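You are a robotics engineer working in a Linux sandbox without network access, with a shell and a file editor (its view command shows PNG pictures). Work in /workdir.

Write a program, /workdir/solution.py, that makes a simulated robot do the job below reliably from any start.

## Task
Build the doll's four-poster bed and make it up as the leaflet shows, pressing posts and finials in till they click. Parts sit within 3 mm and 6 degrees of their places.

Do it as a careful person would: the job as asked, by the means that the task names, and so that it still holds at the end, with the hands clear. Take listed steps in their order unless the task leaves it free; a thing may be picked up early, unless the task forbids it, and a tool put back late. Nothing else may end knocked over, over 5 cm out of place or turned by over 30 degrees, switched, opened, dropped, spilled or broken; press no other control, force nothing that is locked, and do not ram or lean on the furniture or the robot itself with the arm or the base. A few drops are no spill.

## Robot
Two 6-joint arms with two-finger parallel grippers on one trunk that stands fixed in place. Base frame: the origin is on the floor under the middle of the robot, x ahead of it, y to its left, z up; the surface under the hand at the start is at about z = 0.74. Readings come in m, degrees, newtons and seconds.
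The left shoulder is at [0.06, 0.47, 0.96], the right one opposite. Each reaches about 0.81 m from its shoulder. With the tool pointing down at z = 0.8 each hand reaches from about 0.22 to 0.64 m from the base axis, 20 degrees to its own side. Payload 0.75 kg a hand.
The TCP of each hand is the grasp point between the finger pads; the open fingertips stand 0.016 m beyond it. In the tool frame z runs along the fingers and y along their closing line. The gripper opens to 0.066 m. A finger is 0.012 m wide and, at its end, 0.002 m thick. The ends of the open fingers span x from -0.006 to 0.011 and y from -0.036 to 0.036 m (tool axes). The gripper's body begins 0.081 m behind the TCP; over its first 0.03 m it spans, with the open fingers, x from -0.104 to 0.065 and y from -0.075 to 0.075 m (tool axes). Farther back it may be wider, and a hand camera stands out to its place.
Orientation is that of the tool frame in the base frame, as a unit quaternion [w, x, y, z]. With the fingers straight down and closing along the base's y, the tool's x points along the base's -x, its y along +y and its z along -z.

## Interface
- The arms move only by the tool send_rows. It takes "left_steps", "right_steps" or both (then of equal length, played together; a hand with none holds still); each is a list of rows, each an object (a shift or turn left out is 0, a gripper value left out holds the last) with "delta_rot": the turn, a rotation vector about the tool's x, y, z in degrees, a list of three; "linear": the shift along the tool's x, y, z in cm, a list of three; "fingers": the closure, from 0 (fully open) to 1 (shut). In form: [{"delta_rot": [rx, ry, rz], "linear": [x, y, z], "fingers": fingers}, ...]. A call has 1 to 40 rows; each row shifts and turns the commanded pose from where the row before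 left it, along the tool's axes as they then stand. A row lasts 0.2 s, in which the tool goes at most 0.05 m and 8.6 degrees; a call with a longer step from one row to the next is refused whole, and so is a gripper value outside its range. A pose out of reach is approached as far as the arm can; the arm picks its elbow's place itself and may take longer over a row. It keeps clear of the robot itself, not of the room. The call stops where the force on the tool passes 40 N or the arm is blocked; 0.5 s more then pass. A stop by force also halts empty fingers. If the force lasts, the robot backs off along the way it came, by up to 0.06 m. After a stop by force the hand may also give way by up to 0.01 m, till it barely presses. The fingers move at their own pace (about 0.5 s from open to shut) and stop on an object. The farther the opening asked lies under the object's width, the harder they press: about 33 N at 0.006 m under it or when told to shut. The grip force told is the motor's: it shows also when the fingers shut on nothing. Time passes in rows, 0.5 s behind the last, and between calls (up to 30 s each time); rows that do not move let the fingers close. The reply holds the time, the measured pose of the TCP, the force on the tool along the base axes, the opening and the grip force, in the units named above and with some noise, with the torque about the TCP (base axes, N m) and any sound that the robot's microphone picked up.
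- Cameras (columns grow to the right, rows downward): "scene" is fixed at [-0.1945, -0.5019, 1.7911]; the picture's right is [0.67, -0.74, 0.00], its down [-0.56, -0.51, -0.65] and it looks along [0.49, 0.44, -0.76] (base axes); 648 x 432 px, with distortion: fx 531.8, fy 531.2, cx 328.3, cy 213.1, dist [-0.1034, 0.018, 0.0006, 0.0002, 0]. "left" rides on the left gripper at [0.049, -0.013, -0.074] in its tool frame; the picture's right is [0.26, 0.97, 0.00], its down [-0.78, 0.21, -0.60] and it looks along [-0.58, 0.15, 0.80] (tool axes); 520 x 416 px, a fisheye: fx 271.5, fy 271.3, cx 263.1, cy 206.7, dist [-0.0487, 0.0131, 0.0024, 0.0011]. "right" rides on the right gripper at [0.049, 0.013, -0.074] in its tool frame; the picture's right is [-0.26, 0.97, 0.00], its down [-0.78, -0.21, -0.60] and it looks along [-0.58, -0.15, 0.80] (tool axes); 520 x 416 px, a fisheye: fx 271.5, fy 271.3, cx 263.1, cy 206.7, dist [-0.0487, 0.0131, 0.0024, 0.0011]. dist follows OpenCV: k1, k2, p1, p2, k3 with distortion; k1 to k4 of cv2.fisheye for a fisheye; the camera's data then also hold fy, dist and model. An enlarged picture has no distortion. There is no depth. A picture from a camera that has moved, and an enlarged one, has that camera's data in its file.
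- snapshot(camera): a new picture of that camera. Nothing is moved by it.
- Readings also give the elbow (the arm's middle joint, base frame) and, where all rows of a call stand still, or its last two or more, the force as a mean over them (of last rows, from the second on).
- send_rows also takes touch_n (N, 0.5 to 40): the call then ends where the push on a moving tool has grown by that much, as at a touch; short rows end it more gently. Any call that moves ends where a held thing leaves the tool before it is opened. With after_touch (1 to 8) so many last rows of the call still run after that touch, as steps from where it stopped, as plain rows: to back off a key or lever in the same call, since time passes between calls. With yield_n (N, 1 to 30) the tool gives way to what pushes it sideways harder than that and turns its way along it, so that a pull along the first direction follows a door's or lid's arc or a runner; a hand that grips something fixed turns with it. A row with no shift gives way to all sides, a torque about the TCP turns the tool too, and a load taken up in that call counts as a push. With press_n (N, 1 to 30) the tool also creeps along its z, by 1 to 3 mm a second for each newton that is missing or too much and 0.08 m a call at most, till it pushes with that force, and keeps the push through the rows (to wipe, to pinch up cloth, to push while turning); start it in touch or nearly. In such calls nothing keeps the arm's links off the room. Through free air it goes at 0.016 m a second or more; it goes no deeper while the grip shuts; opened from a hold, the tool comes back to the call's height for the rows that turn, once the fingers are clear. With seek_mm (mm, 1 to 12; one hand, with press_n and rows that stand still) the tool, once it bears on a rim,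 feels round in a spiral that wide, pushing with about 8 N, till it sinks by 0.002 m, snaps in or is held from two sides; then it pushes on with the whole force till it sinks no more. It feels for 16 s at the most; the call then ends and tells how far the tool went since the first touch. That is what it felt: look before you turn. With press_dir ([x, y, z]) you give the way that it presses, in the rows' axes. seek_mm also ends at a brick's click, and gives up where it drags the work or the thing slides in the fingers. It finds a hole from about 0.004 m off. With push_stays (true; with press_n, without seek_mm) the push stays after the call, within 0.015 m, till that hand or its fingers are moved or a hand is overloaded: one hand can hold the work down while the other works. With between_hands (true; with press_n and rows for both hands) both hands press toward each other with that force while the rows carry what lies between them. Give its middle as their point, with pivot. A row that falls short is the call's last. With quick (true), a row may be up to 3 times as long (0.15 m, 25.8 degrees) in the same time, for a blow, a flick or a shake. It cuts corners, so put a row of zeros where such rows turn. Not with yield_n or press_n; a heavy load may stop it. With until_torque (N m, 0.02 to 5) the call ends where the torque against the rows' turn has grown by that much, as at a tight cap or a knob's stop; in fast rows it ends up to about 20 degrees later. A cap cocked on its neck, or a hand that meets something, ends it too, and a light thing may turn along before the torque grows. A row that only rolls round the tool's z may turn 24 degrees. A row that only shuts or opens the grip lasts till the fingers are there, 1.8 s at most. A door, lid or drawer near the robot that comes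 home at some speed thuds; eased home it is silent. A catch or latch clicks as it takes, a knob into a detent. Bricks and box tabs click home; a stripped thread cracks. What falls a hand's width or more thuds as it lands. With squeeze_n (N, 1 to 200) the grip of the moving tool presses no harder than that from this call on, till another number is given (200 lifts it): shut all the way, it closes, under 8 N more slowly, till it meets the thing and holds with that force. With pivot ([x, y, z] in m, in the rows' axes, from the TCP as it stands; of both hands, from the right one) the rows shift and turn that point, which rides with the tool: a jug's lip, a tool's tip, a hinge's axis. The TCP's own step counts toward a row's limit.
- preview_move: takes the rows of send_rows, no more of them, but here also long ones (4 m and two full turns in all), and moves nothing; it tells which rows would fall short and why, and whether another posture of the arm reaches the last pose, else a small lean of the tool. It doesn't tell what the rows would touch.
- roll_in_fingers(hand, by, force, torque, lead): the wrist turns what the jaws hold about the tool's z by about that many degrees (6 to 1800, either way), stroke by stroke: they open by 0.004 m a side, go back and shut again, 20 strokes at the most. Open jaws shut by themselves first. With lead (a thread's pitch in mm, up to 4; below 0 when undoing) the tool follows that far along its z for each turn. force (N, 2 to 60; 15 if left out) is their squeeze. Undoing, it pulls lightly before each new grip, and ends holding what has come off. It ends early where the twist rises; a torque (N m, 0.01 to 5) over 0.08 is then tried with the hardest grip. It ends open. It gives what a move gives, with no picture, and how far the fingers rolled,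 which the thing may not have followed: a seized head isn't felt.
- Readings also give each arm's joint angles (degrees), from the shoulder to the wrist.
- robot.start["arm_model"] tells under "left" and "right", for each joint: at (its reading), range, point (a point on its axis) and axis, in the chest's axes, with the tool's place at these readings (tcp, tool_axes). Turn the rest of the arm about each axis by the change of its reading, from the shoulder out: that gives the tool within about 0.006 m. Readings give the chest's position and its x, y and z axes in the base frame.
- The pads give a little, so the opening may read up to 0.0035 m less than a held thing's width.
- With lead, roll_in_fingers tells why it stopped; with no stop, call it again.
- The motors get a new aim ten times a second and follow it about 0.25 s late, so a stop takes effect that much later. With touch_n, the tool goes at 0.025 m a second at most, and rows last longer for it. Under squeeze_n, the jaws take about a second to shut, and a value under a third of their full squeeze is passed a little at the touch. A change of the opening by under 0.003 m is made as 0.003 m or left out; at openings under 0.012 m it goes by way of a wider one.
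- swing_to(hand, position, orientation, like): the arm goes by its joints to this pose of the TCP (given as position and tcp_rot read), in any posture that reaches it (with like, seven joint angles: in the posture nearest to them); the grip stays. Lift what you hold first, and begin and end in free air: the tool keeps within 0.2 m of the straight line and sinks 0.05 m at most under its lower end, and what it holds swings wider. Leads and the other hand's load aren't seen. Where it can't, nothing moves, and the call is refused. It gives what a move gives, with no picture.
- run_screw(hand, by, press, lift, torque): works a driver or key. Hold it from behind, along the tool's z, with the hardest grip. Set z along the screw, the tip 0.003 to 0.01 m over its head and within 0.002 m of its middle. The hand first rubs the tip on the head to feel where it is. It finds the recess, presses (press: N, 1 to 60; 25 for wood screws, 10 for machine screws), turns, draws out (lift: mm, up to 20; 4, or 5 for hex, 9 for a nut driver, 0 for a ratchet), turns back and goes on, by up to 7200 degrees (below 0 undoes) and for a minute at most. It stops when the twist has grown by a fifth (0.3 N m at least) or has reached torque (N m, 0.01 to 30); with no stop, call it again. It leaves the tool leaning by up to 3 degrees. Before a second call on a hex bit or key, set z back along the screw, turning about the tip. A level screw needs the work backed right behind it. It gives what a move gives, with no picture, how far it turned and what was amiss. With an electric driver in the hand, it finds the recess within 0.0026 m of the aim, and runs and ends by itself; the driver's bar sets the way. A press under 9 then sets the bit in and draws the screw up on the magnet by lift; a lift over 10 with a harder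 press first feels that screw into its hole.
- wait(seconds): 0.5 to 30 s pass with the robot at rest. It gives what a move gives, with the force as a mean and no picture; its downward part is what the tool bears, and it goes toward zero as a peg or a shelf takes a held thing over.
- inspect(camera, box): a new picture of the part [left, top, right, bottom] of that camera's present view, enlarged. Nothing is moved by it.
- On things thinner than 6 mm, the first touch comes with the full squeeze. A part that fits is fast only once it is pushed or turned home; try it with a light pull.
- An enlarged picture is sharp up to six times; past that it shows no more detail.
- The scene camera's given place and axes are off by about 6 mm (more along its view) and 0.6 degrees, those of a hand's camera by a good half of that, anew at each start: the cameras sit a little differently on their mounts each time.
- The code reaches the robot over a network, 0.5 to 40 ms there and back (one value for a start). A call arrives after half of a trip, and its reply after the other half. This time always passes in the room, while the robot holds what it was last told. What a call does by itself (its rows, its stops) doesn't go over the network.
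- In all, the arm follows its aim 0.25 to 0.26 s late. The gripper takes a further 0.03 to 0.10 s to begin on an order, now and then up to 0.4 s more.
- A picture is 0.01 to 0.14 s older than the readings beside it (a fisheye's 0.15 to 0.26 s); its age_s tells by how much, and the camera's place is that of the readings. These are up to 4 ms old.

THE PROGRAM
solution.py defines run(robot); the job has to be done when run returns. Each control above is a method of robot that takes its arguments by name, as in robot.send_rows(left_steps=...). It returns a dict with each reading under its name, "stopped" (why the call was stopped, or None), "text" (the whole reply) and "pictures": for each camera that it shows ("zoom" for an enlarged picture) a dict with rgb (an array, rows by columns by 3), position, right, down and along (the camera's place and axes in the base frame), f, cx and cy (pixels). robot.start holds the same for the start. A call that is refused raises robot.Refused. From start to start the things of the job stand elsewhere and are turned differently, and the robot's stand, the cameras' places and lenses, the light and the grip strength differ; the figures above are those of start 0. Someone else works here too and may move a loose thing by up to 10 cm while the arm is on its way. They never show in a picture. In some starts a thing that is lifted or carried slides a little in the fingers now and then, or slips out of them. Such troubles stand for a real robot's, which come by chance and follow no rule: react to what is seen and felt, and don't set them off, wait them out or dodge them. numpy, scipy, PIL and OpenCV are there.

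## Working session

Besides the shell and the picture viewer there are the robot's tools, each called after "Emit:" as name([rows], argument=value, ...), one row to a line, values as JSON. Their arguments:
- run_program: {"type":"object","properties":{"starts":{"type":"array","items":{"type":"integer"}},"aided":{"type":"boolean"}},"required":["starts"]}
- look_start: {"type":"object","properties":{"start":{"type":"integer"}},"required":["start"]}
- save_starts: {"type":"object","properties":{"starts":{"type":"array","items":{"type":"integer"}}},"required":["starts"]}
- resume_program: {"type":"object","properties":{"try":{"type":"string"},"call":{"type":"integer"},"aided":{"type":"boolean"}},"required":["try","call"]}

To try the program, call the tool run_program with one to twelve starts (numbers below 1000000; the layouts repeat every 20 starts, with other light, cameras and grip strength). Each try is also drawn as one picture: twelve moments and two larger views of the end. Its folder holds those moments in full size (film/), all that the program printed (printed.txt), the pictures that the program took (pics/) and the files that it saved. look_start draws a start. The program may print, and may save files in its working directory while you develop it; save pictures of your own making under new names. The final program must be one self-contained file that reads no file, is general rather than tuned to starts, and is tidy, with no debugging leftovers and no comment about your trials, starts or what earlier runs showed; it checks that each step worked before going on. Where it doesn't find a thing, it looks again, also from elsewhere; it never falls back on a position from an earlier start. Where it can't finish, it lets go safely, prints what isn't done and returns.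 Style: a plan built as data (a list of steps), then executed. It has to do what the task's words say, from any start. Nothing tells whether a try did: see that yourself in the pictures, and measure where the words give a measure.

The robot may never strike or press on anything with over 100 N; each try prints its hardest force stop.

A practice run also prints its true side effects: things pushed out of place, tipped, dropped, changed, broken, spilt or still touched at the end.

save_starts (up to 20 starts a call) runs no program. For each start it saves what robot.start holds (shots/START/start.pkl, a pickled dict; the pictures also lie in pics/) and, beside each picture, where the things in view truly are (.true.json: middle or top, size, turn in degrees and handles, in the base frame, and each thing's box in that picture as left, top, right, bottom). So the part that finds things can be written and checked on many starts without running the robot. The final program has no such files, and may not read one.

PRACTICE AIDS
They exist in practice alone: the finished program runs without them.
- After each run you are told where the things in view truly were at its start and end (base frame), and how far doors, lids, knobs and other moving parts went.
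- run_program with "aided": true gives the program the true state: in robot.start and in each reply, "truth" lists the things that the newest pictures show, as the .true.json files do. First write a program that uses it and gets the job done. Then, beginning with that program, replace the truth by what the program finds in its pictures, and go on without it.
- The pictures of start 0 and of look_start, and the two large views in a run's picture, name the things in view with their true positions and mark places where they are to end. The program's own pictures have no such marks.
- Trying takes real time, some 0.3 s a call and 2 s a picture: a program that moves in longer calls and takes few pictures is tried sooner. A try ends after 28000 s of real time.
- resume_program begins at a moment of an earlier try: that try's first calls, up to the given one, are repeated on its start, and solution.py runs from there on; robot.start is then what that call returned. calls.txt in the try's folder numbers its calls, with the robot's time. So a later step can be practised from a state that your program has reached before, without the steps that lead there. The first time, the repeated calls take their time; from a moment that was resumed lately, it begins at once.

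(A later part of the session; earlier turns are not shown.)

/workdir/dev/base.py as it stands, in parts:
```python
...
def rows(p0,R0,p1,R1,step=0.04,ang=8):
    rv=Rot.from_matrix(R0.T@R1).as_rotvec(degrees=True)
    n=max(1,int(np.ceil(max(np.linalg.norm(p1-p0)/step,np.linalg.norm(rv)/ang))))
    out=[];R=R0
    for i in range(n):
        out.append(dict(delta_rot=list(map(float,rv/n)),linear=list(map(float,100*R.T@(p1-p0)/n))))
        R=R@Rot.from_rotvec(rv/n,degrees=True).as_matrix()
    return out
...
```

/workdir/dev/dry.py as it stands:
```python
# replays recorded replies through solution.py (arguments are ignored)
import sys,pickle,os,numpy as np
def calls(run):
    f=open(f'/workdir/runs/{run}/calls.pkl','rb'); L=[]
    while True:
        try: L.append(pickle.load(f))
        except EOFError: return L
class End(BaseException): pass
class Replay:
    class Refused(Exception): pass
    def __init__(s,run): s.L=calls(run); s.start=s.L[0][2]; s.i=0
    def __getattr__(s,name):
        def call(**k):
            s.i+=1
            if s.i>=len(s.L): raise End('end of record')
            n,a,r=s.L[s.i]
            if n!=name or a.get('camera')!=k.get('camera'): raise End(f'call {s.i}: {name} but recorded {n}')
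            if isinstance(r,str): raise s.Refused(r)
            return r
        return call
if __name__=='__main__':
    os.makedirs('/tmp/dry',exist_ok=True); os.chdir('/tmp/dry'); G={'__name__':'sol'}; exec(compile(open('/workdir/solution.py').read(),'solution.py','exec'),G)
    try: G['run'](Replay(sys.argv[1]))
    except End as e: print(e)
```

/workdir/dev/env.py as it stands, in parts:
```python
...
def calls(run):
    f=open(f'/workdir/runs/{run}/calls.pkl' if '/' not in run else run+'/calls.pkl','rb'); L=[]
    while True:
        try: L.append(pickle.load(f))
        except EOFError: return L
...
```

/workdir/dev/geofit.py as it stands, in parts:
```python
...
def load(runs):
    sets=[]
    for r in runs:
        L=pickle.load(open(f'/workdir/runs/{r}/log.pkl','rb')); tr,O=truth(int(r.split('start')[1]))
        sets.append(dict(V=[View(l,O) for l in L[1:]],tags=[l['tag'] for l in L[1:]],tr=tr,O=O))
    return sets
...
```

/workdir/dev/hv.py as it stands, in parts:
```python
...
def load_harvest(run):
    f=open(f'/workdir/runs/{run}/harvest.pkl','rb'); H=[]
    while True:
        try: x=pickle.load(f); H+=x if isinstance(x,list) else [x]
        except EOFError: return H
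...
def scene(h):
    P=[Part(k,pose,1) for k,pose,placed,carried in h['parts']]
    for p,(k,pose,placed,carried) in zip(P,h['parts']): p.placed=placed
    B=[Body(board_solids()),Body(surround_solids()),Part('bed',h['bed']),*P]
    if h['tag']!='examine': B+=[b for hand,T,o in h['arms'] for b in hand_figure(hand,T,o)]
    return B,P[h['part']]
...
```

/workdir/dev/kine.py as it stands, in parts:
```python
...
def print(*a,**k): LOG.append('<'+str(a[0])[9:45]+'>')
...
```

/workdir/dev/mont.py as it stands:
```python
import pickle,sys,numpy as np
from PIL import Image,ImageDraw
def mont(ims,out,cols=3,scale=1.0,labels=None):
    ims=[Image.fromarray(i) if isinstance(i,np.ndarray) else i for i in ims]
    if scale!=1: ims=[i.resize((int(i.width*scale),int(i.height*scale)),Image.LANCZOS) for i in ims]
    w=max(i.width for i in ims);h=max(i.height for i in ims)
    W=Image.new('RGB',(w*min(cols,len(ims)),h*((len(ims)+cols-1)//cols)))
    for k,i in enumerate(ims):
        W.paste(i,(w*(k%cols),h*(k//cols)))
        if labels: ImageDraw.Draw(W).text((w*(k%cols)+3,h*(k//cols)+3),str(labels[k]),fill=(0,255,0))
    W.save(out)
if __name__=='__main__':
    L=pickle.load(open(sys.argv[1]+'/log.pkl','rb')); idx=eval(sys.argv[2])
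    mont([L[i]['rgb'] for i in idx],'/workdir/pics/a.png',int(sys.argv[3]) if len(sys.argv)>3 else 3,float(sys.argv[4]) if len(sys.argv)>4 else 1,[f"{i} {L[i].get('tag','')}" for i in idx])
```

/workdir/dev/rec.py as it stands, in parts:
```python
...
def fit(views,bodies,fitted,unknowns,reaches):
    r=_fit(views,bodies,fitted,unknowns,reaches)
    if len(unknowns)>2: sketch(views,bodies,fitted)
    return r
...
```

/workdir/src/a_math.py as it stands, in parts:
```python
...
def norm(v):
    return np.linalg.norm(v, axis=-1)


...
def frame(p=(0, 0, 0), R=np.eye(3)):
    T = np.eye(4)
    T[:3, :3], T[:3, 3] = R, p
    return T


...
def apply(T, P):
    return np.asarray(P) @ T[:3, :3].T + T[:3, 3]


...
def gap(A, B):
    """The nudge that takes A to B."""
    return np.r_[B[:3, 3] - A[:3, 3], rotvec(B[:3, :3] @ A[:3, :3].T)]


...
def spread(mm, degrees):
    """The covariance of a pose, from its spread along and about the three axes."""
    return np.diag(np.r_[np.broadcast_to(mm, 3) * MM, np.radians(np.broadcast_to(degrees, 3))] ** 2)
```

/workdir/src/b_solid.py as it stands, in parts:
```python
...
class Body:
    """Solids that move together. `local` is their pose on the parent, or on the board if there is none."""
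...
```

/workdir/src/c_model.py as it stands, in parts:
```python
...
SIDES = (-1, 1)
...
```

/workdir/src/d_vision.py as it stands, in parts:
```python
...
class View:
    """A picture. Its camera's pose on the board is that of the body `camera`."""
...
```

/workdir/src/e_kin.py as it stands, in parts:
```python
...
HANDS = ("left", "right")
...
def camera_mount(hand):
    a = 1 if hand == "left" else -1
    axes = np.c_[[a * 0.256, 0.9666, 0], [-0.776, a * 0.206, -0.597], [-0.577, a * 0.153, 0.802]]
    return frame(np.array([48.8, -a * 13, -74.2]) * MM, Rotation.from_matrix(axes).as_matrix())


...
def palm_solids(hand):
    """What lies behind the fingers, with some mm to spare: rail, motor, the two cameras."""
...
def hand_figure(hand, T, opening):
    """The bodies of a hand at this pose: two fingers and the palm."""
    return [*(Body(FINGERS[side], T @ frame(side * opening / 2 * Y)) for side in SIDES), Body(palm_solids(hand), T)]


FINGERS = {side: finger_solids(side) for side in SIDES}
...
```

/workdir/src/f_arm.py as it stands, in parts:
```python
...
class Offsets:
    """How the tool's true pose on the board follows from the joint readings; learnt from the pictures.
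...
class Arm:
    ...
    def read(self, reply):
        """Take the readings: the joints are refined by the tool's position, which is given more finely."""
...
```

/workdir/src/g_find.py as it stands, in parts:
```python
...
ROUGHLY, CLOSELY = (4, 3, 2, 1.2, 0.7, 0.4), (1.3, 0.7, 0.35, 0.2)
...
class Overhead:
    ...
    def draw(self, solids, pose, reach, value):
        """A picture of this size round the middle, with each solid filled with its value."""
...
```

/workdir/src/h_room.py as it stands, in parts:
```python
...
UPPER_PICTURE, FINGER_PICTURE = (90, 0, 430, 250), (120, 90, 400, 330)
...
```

View /tmp/a.png

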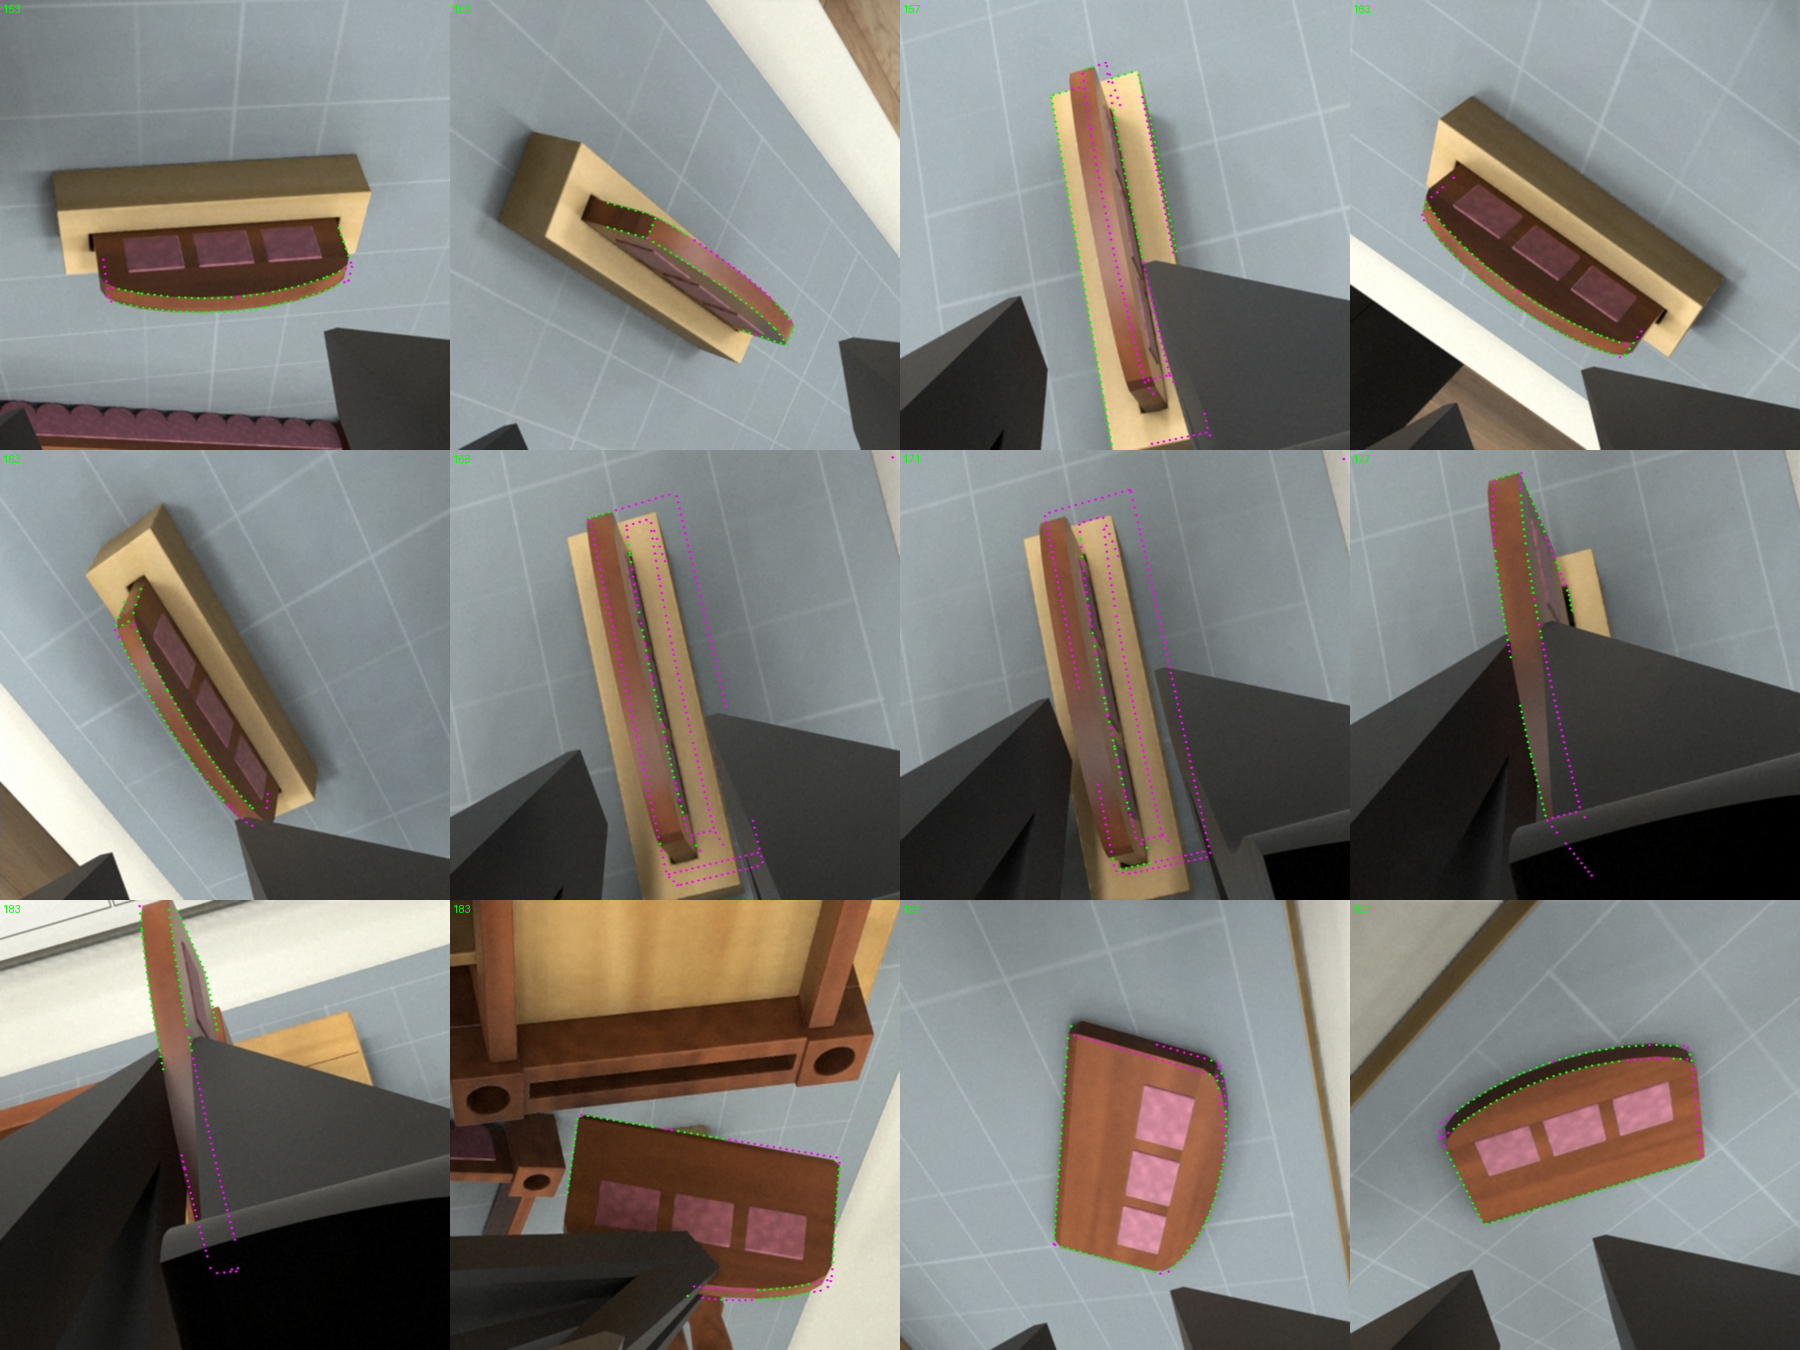

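```bash
cd /workdir; cat dev/hv.py; cat dev/peek.py; cat dev/at.py; cat dev/env.py; awk '/DUMP 02_head/{f=0} f; /DUMP survey/{f=1}' runs/031_start18/log.txt | grep -v surveyed | sed 's/ bed@.*//' | cut -c1-150 | head -14
```

```text
# offline: harvested fits as (record, views, bodies, part)
exec(open('/workdir/dev/env.py').read())
from scipy.spatial.transform import Rotation
def load_harvest(run):
    f=open(f'/workdir/runs/{run}/harvest.pkl','rb'); H=[]
    while True:
        try: x=pickle.load(f); H+=x if isinstance(x,list) else [x]
        except EOFError: return H
def harvested(run,want):
    L=calls(run)
    H=load_harvest(run)
    for h in H:
        if h['part'] is None or not want(h['tag'],h['parts'][h['part']][0]): continue
        V=[]
        for d in h['views']:
            v=View(next(iter(L[d['call']][2]['pictures'].values())),Body(local=d['cam'])); v.mat=d['mat']; V.append(v)
            if h['tag']=='examine':
                hand=L[d['call']][1]['camera']; i=HANDS.index(hand); k=d['call']
                while hand+'_width' not in L[k][2]: k-=1
                mount=[inv(x['arms'][i][1])@w['cam'] for x in H for w in x['views'] if w['hand']==[hand]][0]
                v.blinds=hand_figure(hand,d['cam']@inv(mount),L[k][2][hand+'_width'])[:2]
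        h['run']=run; h['O']=truth(int(run.split('start')[1]))[1]; yield h,V
def scene(h):
    P=[Part(k,pose,1) for k,pose,placed,carried in h['parts']]
    for p,(k,pose,placed,carried) in zip(P,h['parts']): p.placed=placed
    B=[Body(board_solids()),Body(surround_solids()),Part('bed',h['bed']),*P]
    if h['tag']!='examine': B+=[b for hand,T,o in h['arms'] for b in hand_figure(hand,T,o)]
    return B,P[h['part']]
def true_of(h,part):
    L=[t for t in h['truth'] or [] if KIND.get(t['name'])==part.kind]
    if not L: return None
    t=min(L,key=lambda t:norm(np.array(t['centre'])-h['O']-part.centre)); return np.array(t['centre'])-h['O'],t['yaw']+90,t['tilt']
# replays a run till the n-th call of a function and pickles the room -> /tmp/room.pkl  (usage: peek.py RUN func n)
import sys,os,pickle,numpy as np,io,contextlib
sys.path.insert(0,'/workdir/dev')
from dry import Replay,End
run,func,n=sys.argv[1],sys.argv[2],int(sys.argv[3]); os.makedirs('/tmp/dry',exist_ok=True); os.chdir('/tmp/dry')
G={'__name__':'sol'}; exec(compile(open(f'/workdir/runs/{run}/solution.py').read(),'solution.py','exec'),G); G['DEV']['draw']=False
owner=G if '.' not in func else G[func.split('.')[0]]; name=func.split('.')[-1]
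old=owner[name] if owner is G else getattr(owner,name); count=[0]
def hook(*a,**k):
    count[0]+=1
    if count[0]==n: G['dump'](G['DEV']['R'],'peek',shunned=[x.shunned for x in G['DEV']['R'].arms]); os.system(f'cp state_peek.pkl /workdir/runs/{run}/peek.pkl'); raise End('ok')
    return old(*a,**k)
if owner is G: G[name]=hook
else: setattr(owner,name,hook)
with contextlib.redirect_stdout(io.StringIO()):
    try: G['run'](Replay(run))
    except End as e: sys.stderr.write(str(e)+'\n')
# offline: room state of a dump, with both arms at the readings of a later call.  usage: exec(open('dev/at.py').read()); R=room_at(run,tag,call)
exec(open('/workdir/dev/env.py').read())
def room_at(run,tag,call=None,src=None):
    D=pickle.load(open(f'/workdir/runs/{src or run}/'+('peek.pkl' if tag=='peek' else f'state_{tag}.pkl'),'rb'))
    class F: start=D['start']
    R=Job(F); R.parts=[Part(d['kind']) for d in D['parts']]
    for p,d in zip(R.parts,D['parts']): p.__dict__.update(d); p.parent=R.bed if p.placed else None
    if 'bed' in D: R.bed.local,R.bed.doubt=D['bed']
    L=calls(run); n0=int(round(first_call(run)))
    for a,d in zip(R.arms,D['arms']):
        a.offsets.__dict__.update(d['o']); a.lead.__dict__.update(d['l']); a.camera.local=d['cam']; a.mat_tone=d['tone']; a.aim=d['aim']
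        k=(call or D['n'])-n0
        while 'left_position' not in L[k][2]: k-=1
        a.read(L[k][2])
    R.L,R.n0=L,n0
    return R
def first_call(run): return len(open(f'/workdir/runs/{run}/calls.txt').read().strip().split('\n'))-(len(calls(run))-1)
import pickle,sys,json,glob,time,os
for f in sorted(glob.glob('/workdir/src/[a-z]_*.py')): exec(compile(open(f).read(),f,'exec'))
np.set_printoptions(precision=4,suppress=True,linewidth=200)
sys.path.insert(0,'/workdir/dev')
from mont import mont
def truth(start):
    T={}
    for c in ['scene','left','right']:
        for t in json.load(open(f'/workdir/shots/{start%20}/pics/000_{c}.true.json'))['things']: T[(t['name'],tuple(t['centre']))]=t
    tr=list(T.values()); b=[t for t in tr if 'grey' in t['name']][0]['centre']
    return tr,np.array([b[0],b[1],0.749])
def readpose(p,O=0): return frame(p['position']-O,Rotation.from_matrix(np.c_[p['right'],p['down'],p['along']]).as_matrix())
def draw(v,bodies,fitted,k=1.5,reach=3):
    im=cv2.resize(v.rgb.astype(np.uint8),None,fx=k,fy=k,interpolation=cv2.INTER_CUBIC)
    P,u,n,m,o=outline(v,bodies,fitted,4)
    if not len(P): return im
    off,s=find_edges(v,u,n,m,reach)
    for j,x in enumerate(u): cv2.circle(im,tuple(((x+0.5)*k*16-8).astype(int)),12,(0,255,0) if abs(off[j])<1.2 and s[j]>.12 else (255,0,255),-1,cv2.LINE_AA,4)
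    return im
def calls(run):
    f=open(f'/workdir/runs/{run}/calls.pkl' if '/' not in run else run+'/calls.pkl','rb'); L=[]
    while True:
        try: L.append(pickle.load(f))
        except EOFError: return L
def pics(run): return [(k,n,a,next(iter(r['pictures'].values()))) for k,(n,a,r) in enumerate(calls(run)) if n in('snapshot','inspect') and isinstance(r,dict)]
KIND={'linen trundle':'trundle','striped mattress':'mattress','patchwork quilt':'quilt','bed pillow':'pillow','canopy frame':'canopy','brass finial':'finial','bed post':'post','headboard':'headboard','footboard':'footboard'}
LYING=frame([0,0,.0059],turn(Y,90))
def middle_of(kind): P=np.concatenate([s.points for s in SHAPES[kind]]); return (P.min(0)+P.max(0))/2
def survey(run):
    out=[]
    for d in pickle.load(open(f'/workdir/runs/{run}/survey.pkl','rb')):
        v=View(dict(rgb=d['rgb'],f=d['f'][0],fy=d['f'][1],cx=d['c'][0],cy=d['c'][1]),Body(local=d['cam'])); v.rgb=d['rgb'].astype(np.float32); v.mat=d['mat']
        out.append((v,d['centre'],hand_figure(d['hand'],d['T'],.066)))
    return out
def examined(kind):
    out=[]
    for f in sorted(glob.glob('/workdir/runs/*/examined.pkl')):
        for k,pose,vs,txt in pickle.load(open(f,'rb')):
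            if k==kind:
                V=[]
                for d in vs:
                    v=View(dict(rgb=d['rgb'],f=d['f'][0],fy=d['f'][1],cx=d['c'][0],cy=d['c'][1]),Body(local=d['cam'])); v.rgb=d['rgb']; v.mat=d['mat']; V.append(v)
                out.append((pose,V,txt))
    return out
[42 98] examined 0.48 trundle@[-136.2  -74.1    8.7] yaw-25.7 tilt0.3 (true [-136  -74    9] -26 0)
[42 98] plan right 0.68 True 40 40
[46 115] seen 0.25 trundle@[-136.1  -74.2    8.8] yaw-25.7 tilt0.1 (true [-136  -74    9] -26 0)
[46 115] TROUBLE the trundle is not where it was
[52 126] examined 0.40 trundle@[-136.4  -69.8    8.9] yaw-25.6 tilt0.7 (true [-136  -74    9] -26 0)
[52 126] plan right 1.17 True 21 20
[56 135] seen 0.76 trundle@[-136.5  -69.8    9.1] yaw-25.7 tilt0.4 (true [-136  -74    9] -26 0)
[59 138] seen 0.59 trundle@[-136.7  -69.7    9.3] yaw-25.9 tilt0.4 (true [-136  -74    9] -26 0)
[61 141] gripped 0.3mm 1.7mm 2.9mm
[64 143] in hand 0.60 trundle@[-135.2  -69.4   32.8] yaw-27.1 tilt1.3 (true [-136  -75   33] -26 1)
[67 148] in hand 0.62 trundle@[-10.3   0.7  40.1] yaw0.1 tilt0.5 (true [-9 -1 40] 1 1)
[68 151] brought [1.4 1.  2. ] [ 0.35 -0.07 -0.17] [-0.5  0.6  0.7]
[71 154] brought [-0.   0.2  1.4] [ 0.32 -0.23  0.29] [-3.4 -1.9  0.8]
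[77 169] there 0.74 trundle@[ 7.1 -0.7 27.5] yaw1.1 tilt0.4 (true [ 8 -1 27] 2 0)
```

```bash
cd /workdir; cat > dev/wide.py <<'E'
# wide.py RUN COLS from to : overlays of the wide pictures that located an arm
exec(open('/workdir/dev/hv.py').read())
run=sys.argv[1]; L=calls(run); ims=[];lab=[]
rng=list(map(int,sys.argv[3:]))
for h in load_harvest(run):
    if h['part'] is None and any(a<=h['n']<=b for a,b in zip(rng[::2],rng[1::2])):
        d=h['views'][0]; v=View(next(iter(L[d['call']][2]['pictures'].values())),Body(local=d['cam'])); v.mat=d['mat']
        h['part']=0; h['tag']='x'; B,_=scene(h); fitted=[B[0],B[2]]+[p for p in B[3:] if getattr(p,'placed',0)]
        im=draw(v,B,fitted,1); ims.append(cv2.resize(im,(600,int(600*im.shape[0]/im.shape[1])))); lab.append(f"{h['n']} {d['hand']}")
mont(ims,'/tmp/a.png',int(sys.argv[2]),1,lab)
E
export OMP_NUM_THREADS=1 OPENBLAS_NUM_THREADS=1; python3 dev/wide.py 031_start18 3 22 52 148 163
```

```text
(no output)
```

View /tmp/a.png

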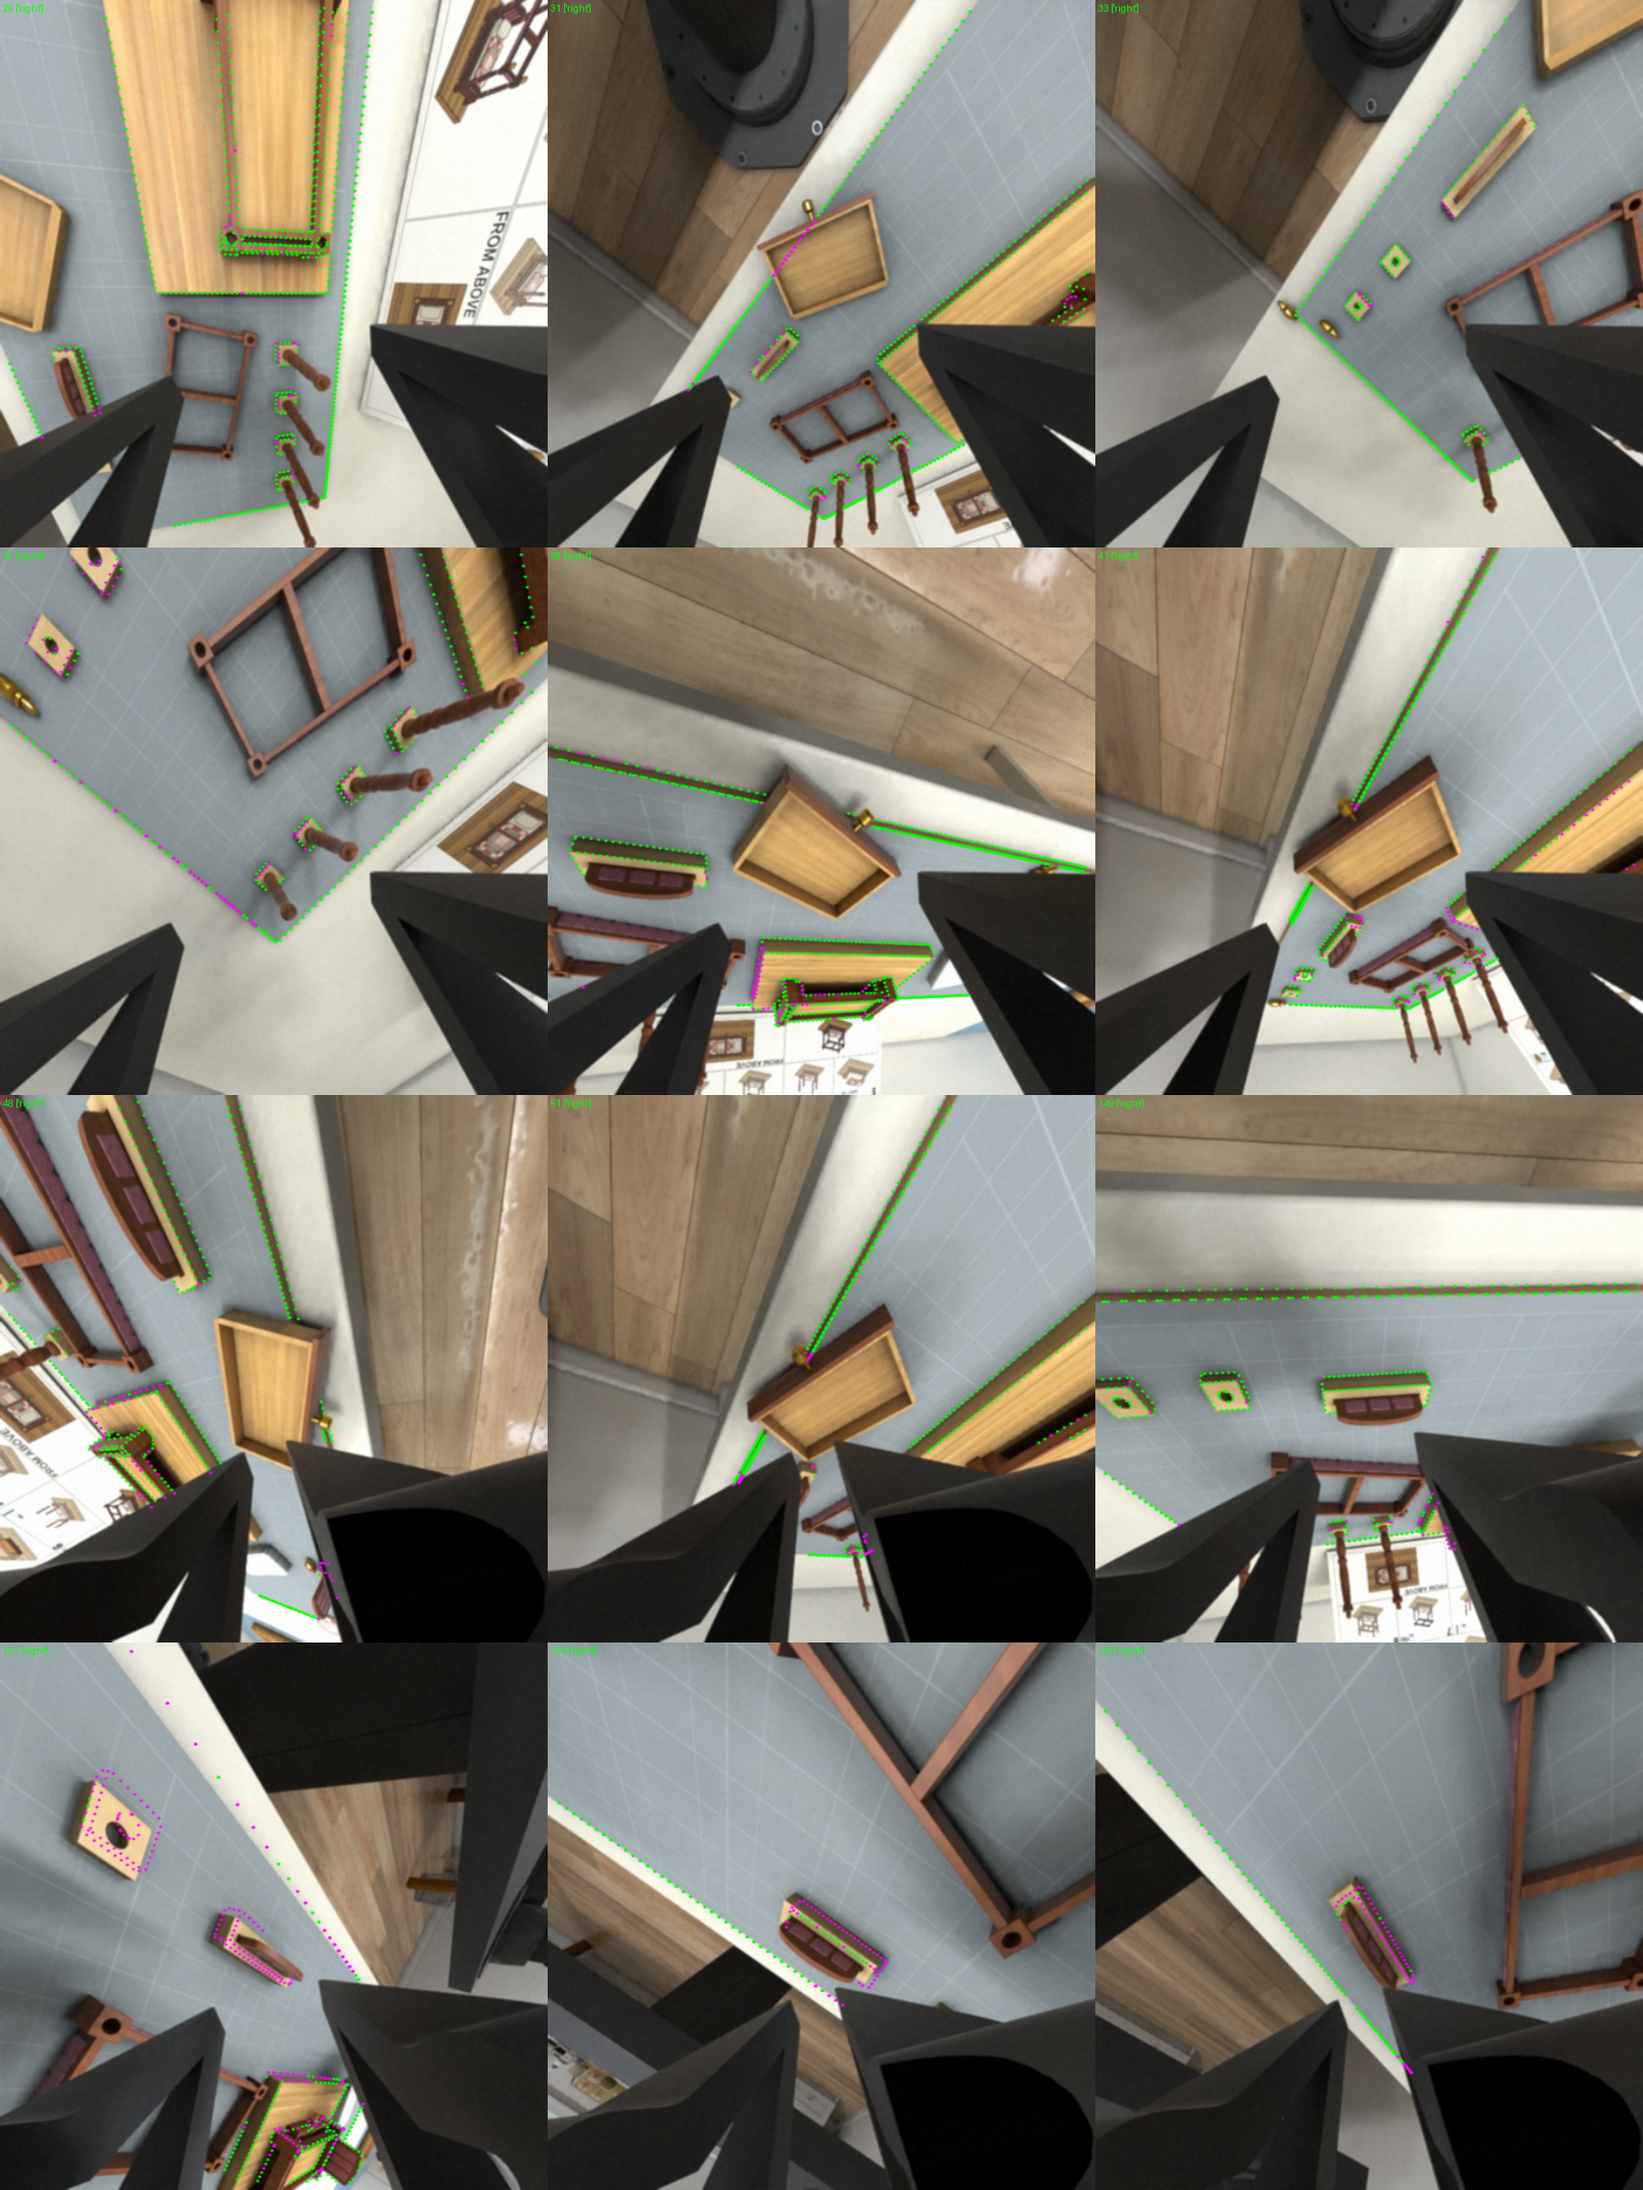

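```bash
cd /workdir; cat > dev/refit.py <<'E'
# refits every wide picture with a loose prior; tells how far that moves the camera and what it gains
exec(open('/workdir/dev/hv.py').read())
out=[]
for run in sys.argv[1:]:
    L=calls(run); rows=[]
    for h in load_harvest(run):
        if h['part'] is None:
            d=h['views'][0]; v=View(next(iter(L[d['call']][2]['pictures'].values())),Body(local=d['cam'])); v.mat=d['mat']
            h['part']=0; h['tag']='x'; B,_=scene(h); fitted=[B[0],B[2]]+[p for p in B[3:] if getattr(p,'placed',0)]
            c0=np.sum(list(fit([v],B,fitted,{v.camera:spread(.01,.001)},(0.4,))[1].values()),0)
            cov,c=fit([v],B,fitted,{v.camera:spread(4,1)},ROUGHLY[1:]); c1=np.sum(list(c.values()),0)
            pt=apply(d['cam'],[0,0,.17]); g=apply(v.camera.pose,[0,0,.17])-pt
            rows.append((h['n'],d['hand'][0][0],c0[0]/max(c0[1],1),c1[0]/max(c1[1],1),c0[1],norm(g)*1e3))
    r=np.array([x[2:] for x in rows])
    print(run,len(rows),'ratio',np.percentile(r[:,0],[5,25,50]).round(2),'->',np.percentile(r[:,1],[5,25,50]).round(2),'shift',np.percentile(r[:,3],[50,75,95]).round(1))
    print('    ',' '.join(f'{n}{a}:{x:.2f}>{y:.2f}/{s:.0f}' for n,a,x,y,t,s in rows if y-x>.12),flush=True)
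E
export OMP_NUM_THREADS=1 OPENBLAS_NUM_THREADS=1; time (python3 dev/refit.py 031_start{18,0,4,7,8,13} > /tmp/r1.txt & python3 dev/refit.py 031_start{14,15,16,21,22,25} > /tmp/r2.txt; wait); cat /tmp/r1.txt /tmp/r2.txt
```

```text
031_start18 73 ratio [0.64 0.84 0.9 ] -> [0.75 0.84 0.91] shift [0.6 1.  2.4]
     152r:0.47>0.80/4 159r:0.64>1.00/5 162r:0.66>0.81/3
031_start0 73 ratio [0.73 0.82 0.86] -> [0.75 0.82 0.86] shift [0.2 0.5 0.8]
     
031_start4 85 ratio [0.78 0.86 0.89] -> [0.78 0.85 0.89] shift [0.2 0.4 0.6]
     
031_start7 71 ratio [0.75 0.84 0.88] -> [0.75 0.84 0.88] shift [0.1 0.2 0.6]
     
031_start8 74 ratio [0.75 0.81 0.87] -> [0.75 0.82 0.88] shift [0.2 0.4 0.8]
     
031_start13 69 ratio [0.73 0.83 0.9 ] -> [0.73 0.83 0.9 ] shift [0.2 0.3 0.8]
     
031_start14 49 ratio [0.8  0.82 0.88] -> [0.79 0.82 0.88] shift [0.2 0.4 0.7]
     
031_start15 86 ratio [0.8  0.85 0.9 ] -> [0.8  0.85 0.89] shift [0.1 0.3 0.6]
     
031_start16 75 ratio [0.73 0.82 0.86] -> [0.75 0.82 0.86] shift [0.3 0.4 1. ]
     
031_start21 94 ratio [0.79 0.86 0.91] -> [0.79 0.86 0.91] shift [0.2 0.3 0.5]
     
031_start22 64 ratio [0.76 0.85 0.9 ] -> [0.77 0.85 0.9 ] shift [0.2 0.3 0.6]
     
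031_start25 63 ratio [0.81 0.85 0.88] -> [0.79 0.85 0.88] shift [0.2 0.3 0.8]
     
real	5m55.094s
user	10m57.454s
sys	0m13.765s
```

```bash
cd /workdir; cat > /tmp/q.py <<'E'
exec(open('/workdir/dev/env.py').read())
np.set_printoptions(precision=1)
for s in (18,0,4,7,8,13,14,15,16,21,22,25):
    for tag in ('survey','02_headboard') if s==18 else ('02_headboard',):
        D=pickle.load(open(f'runs/031_start{s}/state_{tag}.pkl','rb'))
        for hand,d in zip(HANDS,D['arms']):
            g=gap(camera_mount(hand),d['cam']); st=d['o']['state']; sd=np.sqrt(np.diag(Offsets(hand).covariance))+1e-9
            z=st/sd
            print(s,hand[0],'cam',g[:3]*1e3,np.degrees(g[3:]),'fixed',np.degrees(st[:6]),'chi',[round(float((z[a:b]**2).sum()),1) for a,b in[(0,6),(6,12),(12,24),(24,30),(30,36),(36,42)]])
E
python3 /tmp/q.py
```

```text
18 l cam [ 1.  -0.  -0.8] [-0.3  0.1  0. ] fixed [ 1.2  0.  -0.1  0.6  0.4  0.2] chi [0.5, 0.0, 0.0, 0.1, 5.3, 0.0]
18 r cam [-5.  -0.8 -0.8] [ 0.1 -0.1 -0.1] fixed [ 1.8 -0.2  1.  -0.6 -3.3  1.3] chi [4.3, 0.1, 0.5, 1.3, 6.0, 0.2]
18 l cam [ 1.  -0.  -0.8] [-0.3  0.1  0. ] fixed [ 1.3  0.1 -0.1  0.6  0.7  0.3] chi [0.7, 0.1, 0.5, 0.3, 5.9, 0.6]
18 r cam [-5.  -0.8 -0.8] [ 0.1 -0.1 -0.1] fixed [ 1.8  0.8  0.4 -0.7 -2.6  1.5] chi [3.3, 1.6, 3.7, 13.3, 5.0, 11.4]
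0 l cam [0.6 3.6 3.1] [-0.1 -0.  -0.1] fixed [-1.7 -0.2 -0.2  0.8  0.  -1.7] chi [1.6, 0.1, 0.2, 0.7, 2.5, 0.6]
0 r cam [2.8 0.6 1.7] [ 0.2 -0.  -0. ] fixed [ 2.5 -0.  -0.2 -3.7  1.1  2.4] chi [6.7, 0.2, 0.2, 0.1, 2.8, 0.3]
4 l cam [ 2.   0.4 -1.3] [-0.1  0.  -0.1] fixed [-2.   0.2 -0.4  1.9  1.3 -3.7] chi [5.8, 0.2, 0.2, 2.3, 4.8, 0.4]
4 r cam [-2.4  0.4  4.5] [ 0.3  0.2 -0.1] fixed [-1.2  0.2 -0.1 -1.5  1.3 -1.9] chi [2.3, 0.0, 0.1, 0.3, 5.8, 0.2]
7 l cam [ 1.5 -2.7 -5.8] [-0.1 -0.1  0.1] fixed [-1.4  0.1 -0.1 -0.5  1.3 -2.1] chi [2.1, 0.0, 0.2, 0.1, 6.8, 0.3]
7 r cam [ 2.7 -1.8  3.5] [-0.2 -0.   0.1] fixed [-1.9  0.2 -0.2  1.2  0.5 -1.4] chi [1.8, 0.2, 0.4, 1.6, 2.2, 0.3]
8 l cam [-4.   4.1  9.9] [-0.1 -0.2 -0.2] fixed [-1.   0.  -0.1 -2.   0.4 -0.5] chi [1.4, 0.2, 0.1, 1.9, 5.7, 0.6]
8 r cam [-2.3  4.9 -1.8] [ 0.  -0.2  0.2] fixed [-2.1 -0.5  0.5  3.1 -0.2 -1.9] chi [4.6, 0.1, 0.5, 0.2, 3.6, 0.6]
13 l cam [ 5.3 -3.6 -3. ] [ 0.2 -0.1 -0.2] fixed [-1.2  0.1 -0.3 -1.4  0.4 -0.7] chi [1.0, 0.1, 0.1, 0.0, 10.3, 0.1]
13 r cam [-3.7 -1.6  0.9] [0.2 0.1 0.5] fixed [-1.6 -0.4  0.3  0.6 -0.7 -1.3] chi [1.4, 0.1, 0.3, 0.2, 4.8, 0.6]
14 l cam [-1.6 -2.6  1.5] [-0.3  0.   0.2] fixed [ 2.6 -0.3  0.3 -4.1  0.1  1.1] chi [6.1, 0.0, 0.5, 1.2, 1.3, 0.7]
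14 r cam [ 2.2 -1.6 -1.9] [-0.   0.1  0.2] fixed [ 3.   0.4  0.2 -6.2 -0.9  1.7] chi [13.0, 0.3, 0.4, 0.3, 2.6, 0.3]
15 l cam [ 4.2 -3.7 -0.1] [-0.1 -0.  -0.1] fixed [-1.7 -0.1  0.1  0.7 -2.2 -0. ] chi [2.1, 0.2, 0.6, 0.3, 6.0, 0.2]
15 r cam [-1.5 -0.6  3.1] [ 0.2 -0.2  0.1] fixed [ 1.4 -0.2 -0.   1.   2.5  1.4] chi [2.7, 0.2, 0.1, 0.9, 9.6, 0.2]
16 l cam [ 4.2 -0.6 -5.1] [-0.2 -0.2  0.1] fixed [-1.2 -0.2 -0.4 -1.3 -0.5 -2.5] chi [2.5, 0.1, 0.3, 1.2, 6.6, 0.2]
16 r cam [-1.1 -0.6  0.4] [ 0.  -0.   0.1] fixed [ 0.4 -0.3 -0.4  4.8 -0.9  0.3] chi [6.0, 0.1, 0.2, 0.1, 24.4, 0.1]
21 l cam [ 0.8 -3.6 -0.5] [-0.2 -0.1  0.1] fixed [-1.7  0.3 -0.1  0.9  1.4 -3.3] chi [4.1, 0.1, 0.1, 1.3, 5.7, 0.6]
21 r cam [-5.9 -1.6  5.3] [-0.1  0.3  0.2] fixed [ 1.6  0.5 -0.3 -0.7  1.9  3.9] chi [5.5, 0.1, 0.5, 0.2, 4.9, 0.5]
22 l cam [ 0.8  0.5 -0.8] [-0.3  0.  -0.4] fixed [ 1.4  0.  -0.   0.5  0.2  1.9] chi [1.5, 0.1, 0.3, 0.5, 4.9, 0.3]
22 r cam [-3.8 -2.5  3.9] [ 0.1 -0.2  0. ] fixed [-2.7  0.1  0.3  4.5 -0.2 -1.6] chi [7.5, 0.0, 0.3, 0.4, 2.2, 0.2]
25 l cam [-1.2 -0.4  2.6] [-0.2  0.1 -0. ] fixed [-1.5 -0.3 -0.1 -0.7  0.7 -0.7] chi [0.9, 0.1, 0.3, 0.2, 6.0, 0.2]
25 r cam [ 4.4 -1.7  0.8] [0.2 0.  0. ] fixed [-1.3 -0.5  0.2 -1.2  1.8 -1.6] chi [2.3, 0.0, 0.5, 0.3, 8.7, 0.3]
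```

```bash
cd /workdir; cat > /tmp/q.py <<'E'
exec(open('/workdir/dev/env.py').read())
np.set_printoptions(precision=1)
ims=[];lab=[]
for s in map(int,sys.argv[1:]):
    run=f'031_start{s}'; L=calls(run); D=pickle.load(open(f'runs/{run}/state_survey.pkl','rb'))
    for hand,d in zip(HANDS,D['arms']):
        V=[]
        for k,(n,a,r) in enumerate(L[:37]):
            if n=='inspect' and a['camera']==hand and tuple(a['box'])==FINGER_PICTURE:
                j=k
                while hand+'_width' not in L[j][2]: j-=1
                cam=Body(local=d['cam']); v=View(next(iter(r['pictures'].values())),cam); v.mat=d['tone']
                B=hand_figure(hand,np.eye(4),L[j][2][hand+'_width']); w=L[j][2][hand+'_width']
                tips=[Body(FINGERS[side][:1],frame(side*w/2*Y)) for side in SIDES]; roots=[Body(FINGERS[side][1:],t.local) for side,t in zip(SIDES,tips)]
                B=[Body(palm_solids(hand)),*tips,*roots]
                c=fit([v],B,tips,{cam:spread(.01,.001)},(.4,))[1]
                ims.append(draw(v,B,tips,1.0)); lab.append(f'{s}{hand}'); print(s,hand,list(c.values()),end='; ')
                V.append((v,B,tips))
        print()
if len(ims)<=8: mont(ims,'/tmp/a.png',2,1,lab)
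E
python3 /tmp/q.py 0 4 7 8 13 14 15 16 21 22 25; python3 /tmp/q.py 18
```

```text
0 left [(80, 104), (112, 120)]; 0 left [(98, 116), (107, 132)]; 
0 right [(85, 118), (95, 110)]; 0 right [(103, 131), (77, 87)]; 
4 left [(83, 110), (107, 112)]; 4 left [(80, 101), (99, 125)]; 
4 right [(89, 114), (101, 108)]; 4 right [(115, 138), (75, 85)]; 
7 left [(83, 106), (104, 106)]; 7 left [(48, 48), (103, 119)]; 
7 right [(95, 121), (75, 104)]; 7 right [(111, 133), (100, 115)]; 
8 left [(70, 97), (108, 119)]; 8 left [(111, 129), (119, 148)]; 
8 right [(78, 104), (89, 109)]; 8 right [(101, 127), (40, 47)]; 
13 left [(84, 110), (106, 107)]; 13 left [(36, 52), (122, 123)]; 
13 right [(99, 117), (89, 102)]; 13 right [(113, 129), (95, 107)]; 
14 left [(89, 114), (99, 105)]; 14 left [(35, 53), (106, 132)]; 
14 right [(85, 116), (97, 104)]; 14 right [(109, 124), (92, 105)]; 
15 left [(97, 113), (103, 109)]; 15 left [(44, 54), (101, 128)]; 
15 right [(88, 116), (98, 107)]; 15 right [(115, 133), (93, 108)]; 
16 left [(81, 107), (109, 110)]; 16 left [(81, 90), (103, 119)]; 
16 right [(105, 116), (95, 108)]; 16 right [(108, 128), (93, 106)]; 
21 left [(92, 113), (102, 104)]; 21 left [(44, 51), (112, 128)]; 
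21 right [(86, 115), (98, 101)]; 21 right [(109, 139), (102, 114)]; 
22 left [(84, 109), (111, 113)]; 22 left [(91, 103), (114, 126)]; 
22 right [(85, 118), (78, 99)]; 22 right [(120, 135), (106, 115)]; 
25 left [(87, 113), (108, 109)]; 25 left [(95, 100), (131, 133)]; 
25 right [(106, 120), (88, 104)]; 25 right [(100, 127), (94, 110)]; 
18 left [(85, 110), (104, 112)]; 18 left [(87, 102), (101, 126)]; 
18 right [(10, 112), (81, 105)]; 18 right [(4, 126), (24, 102)]; 
```

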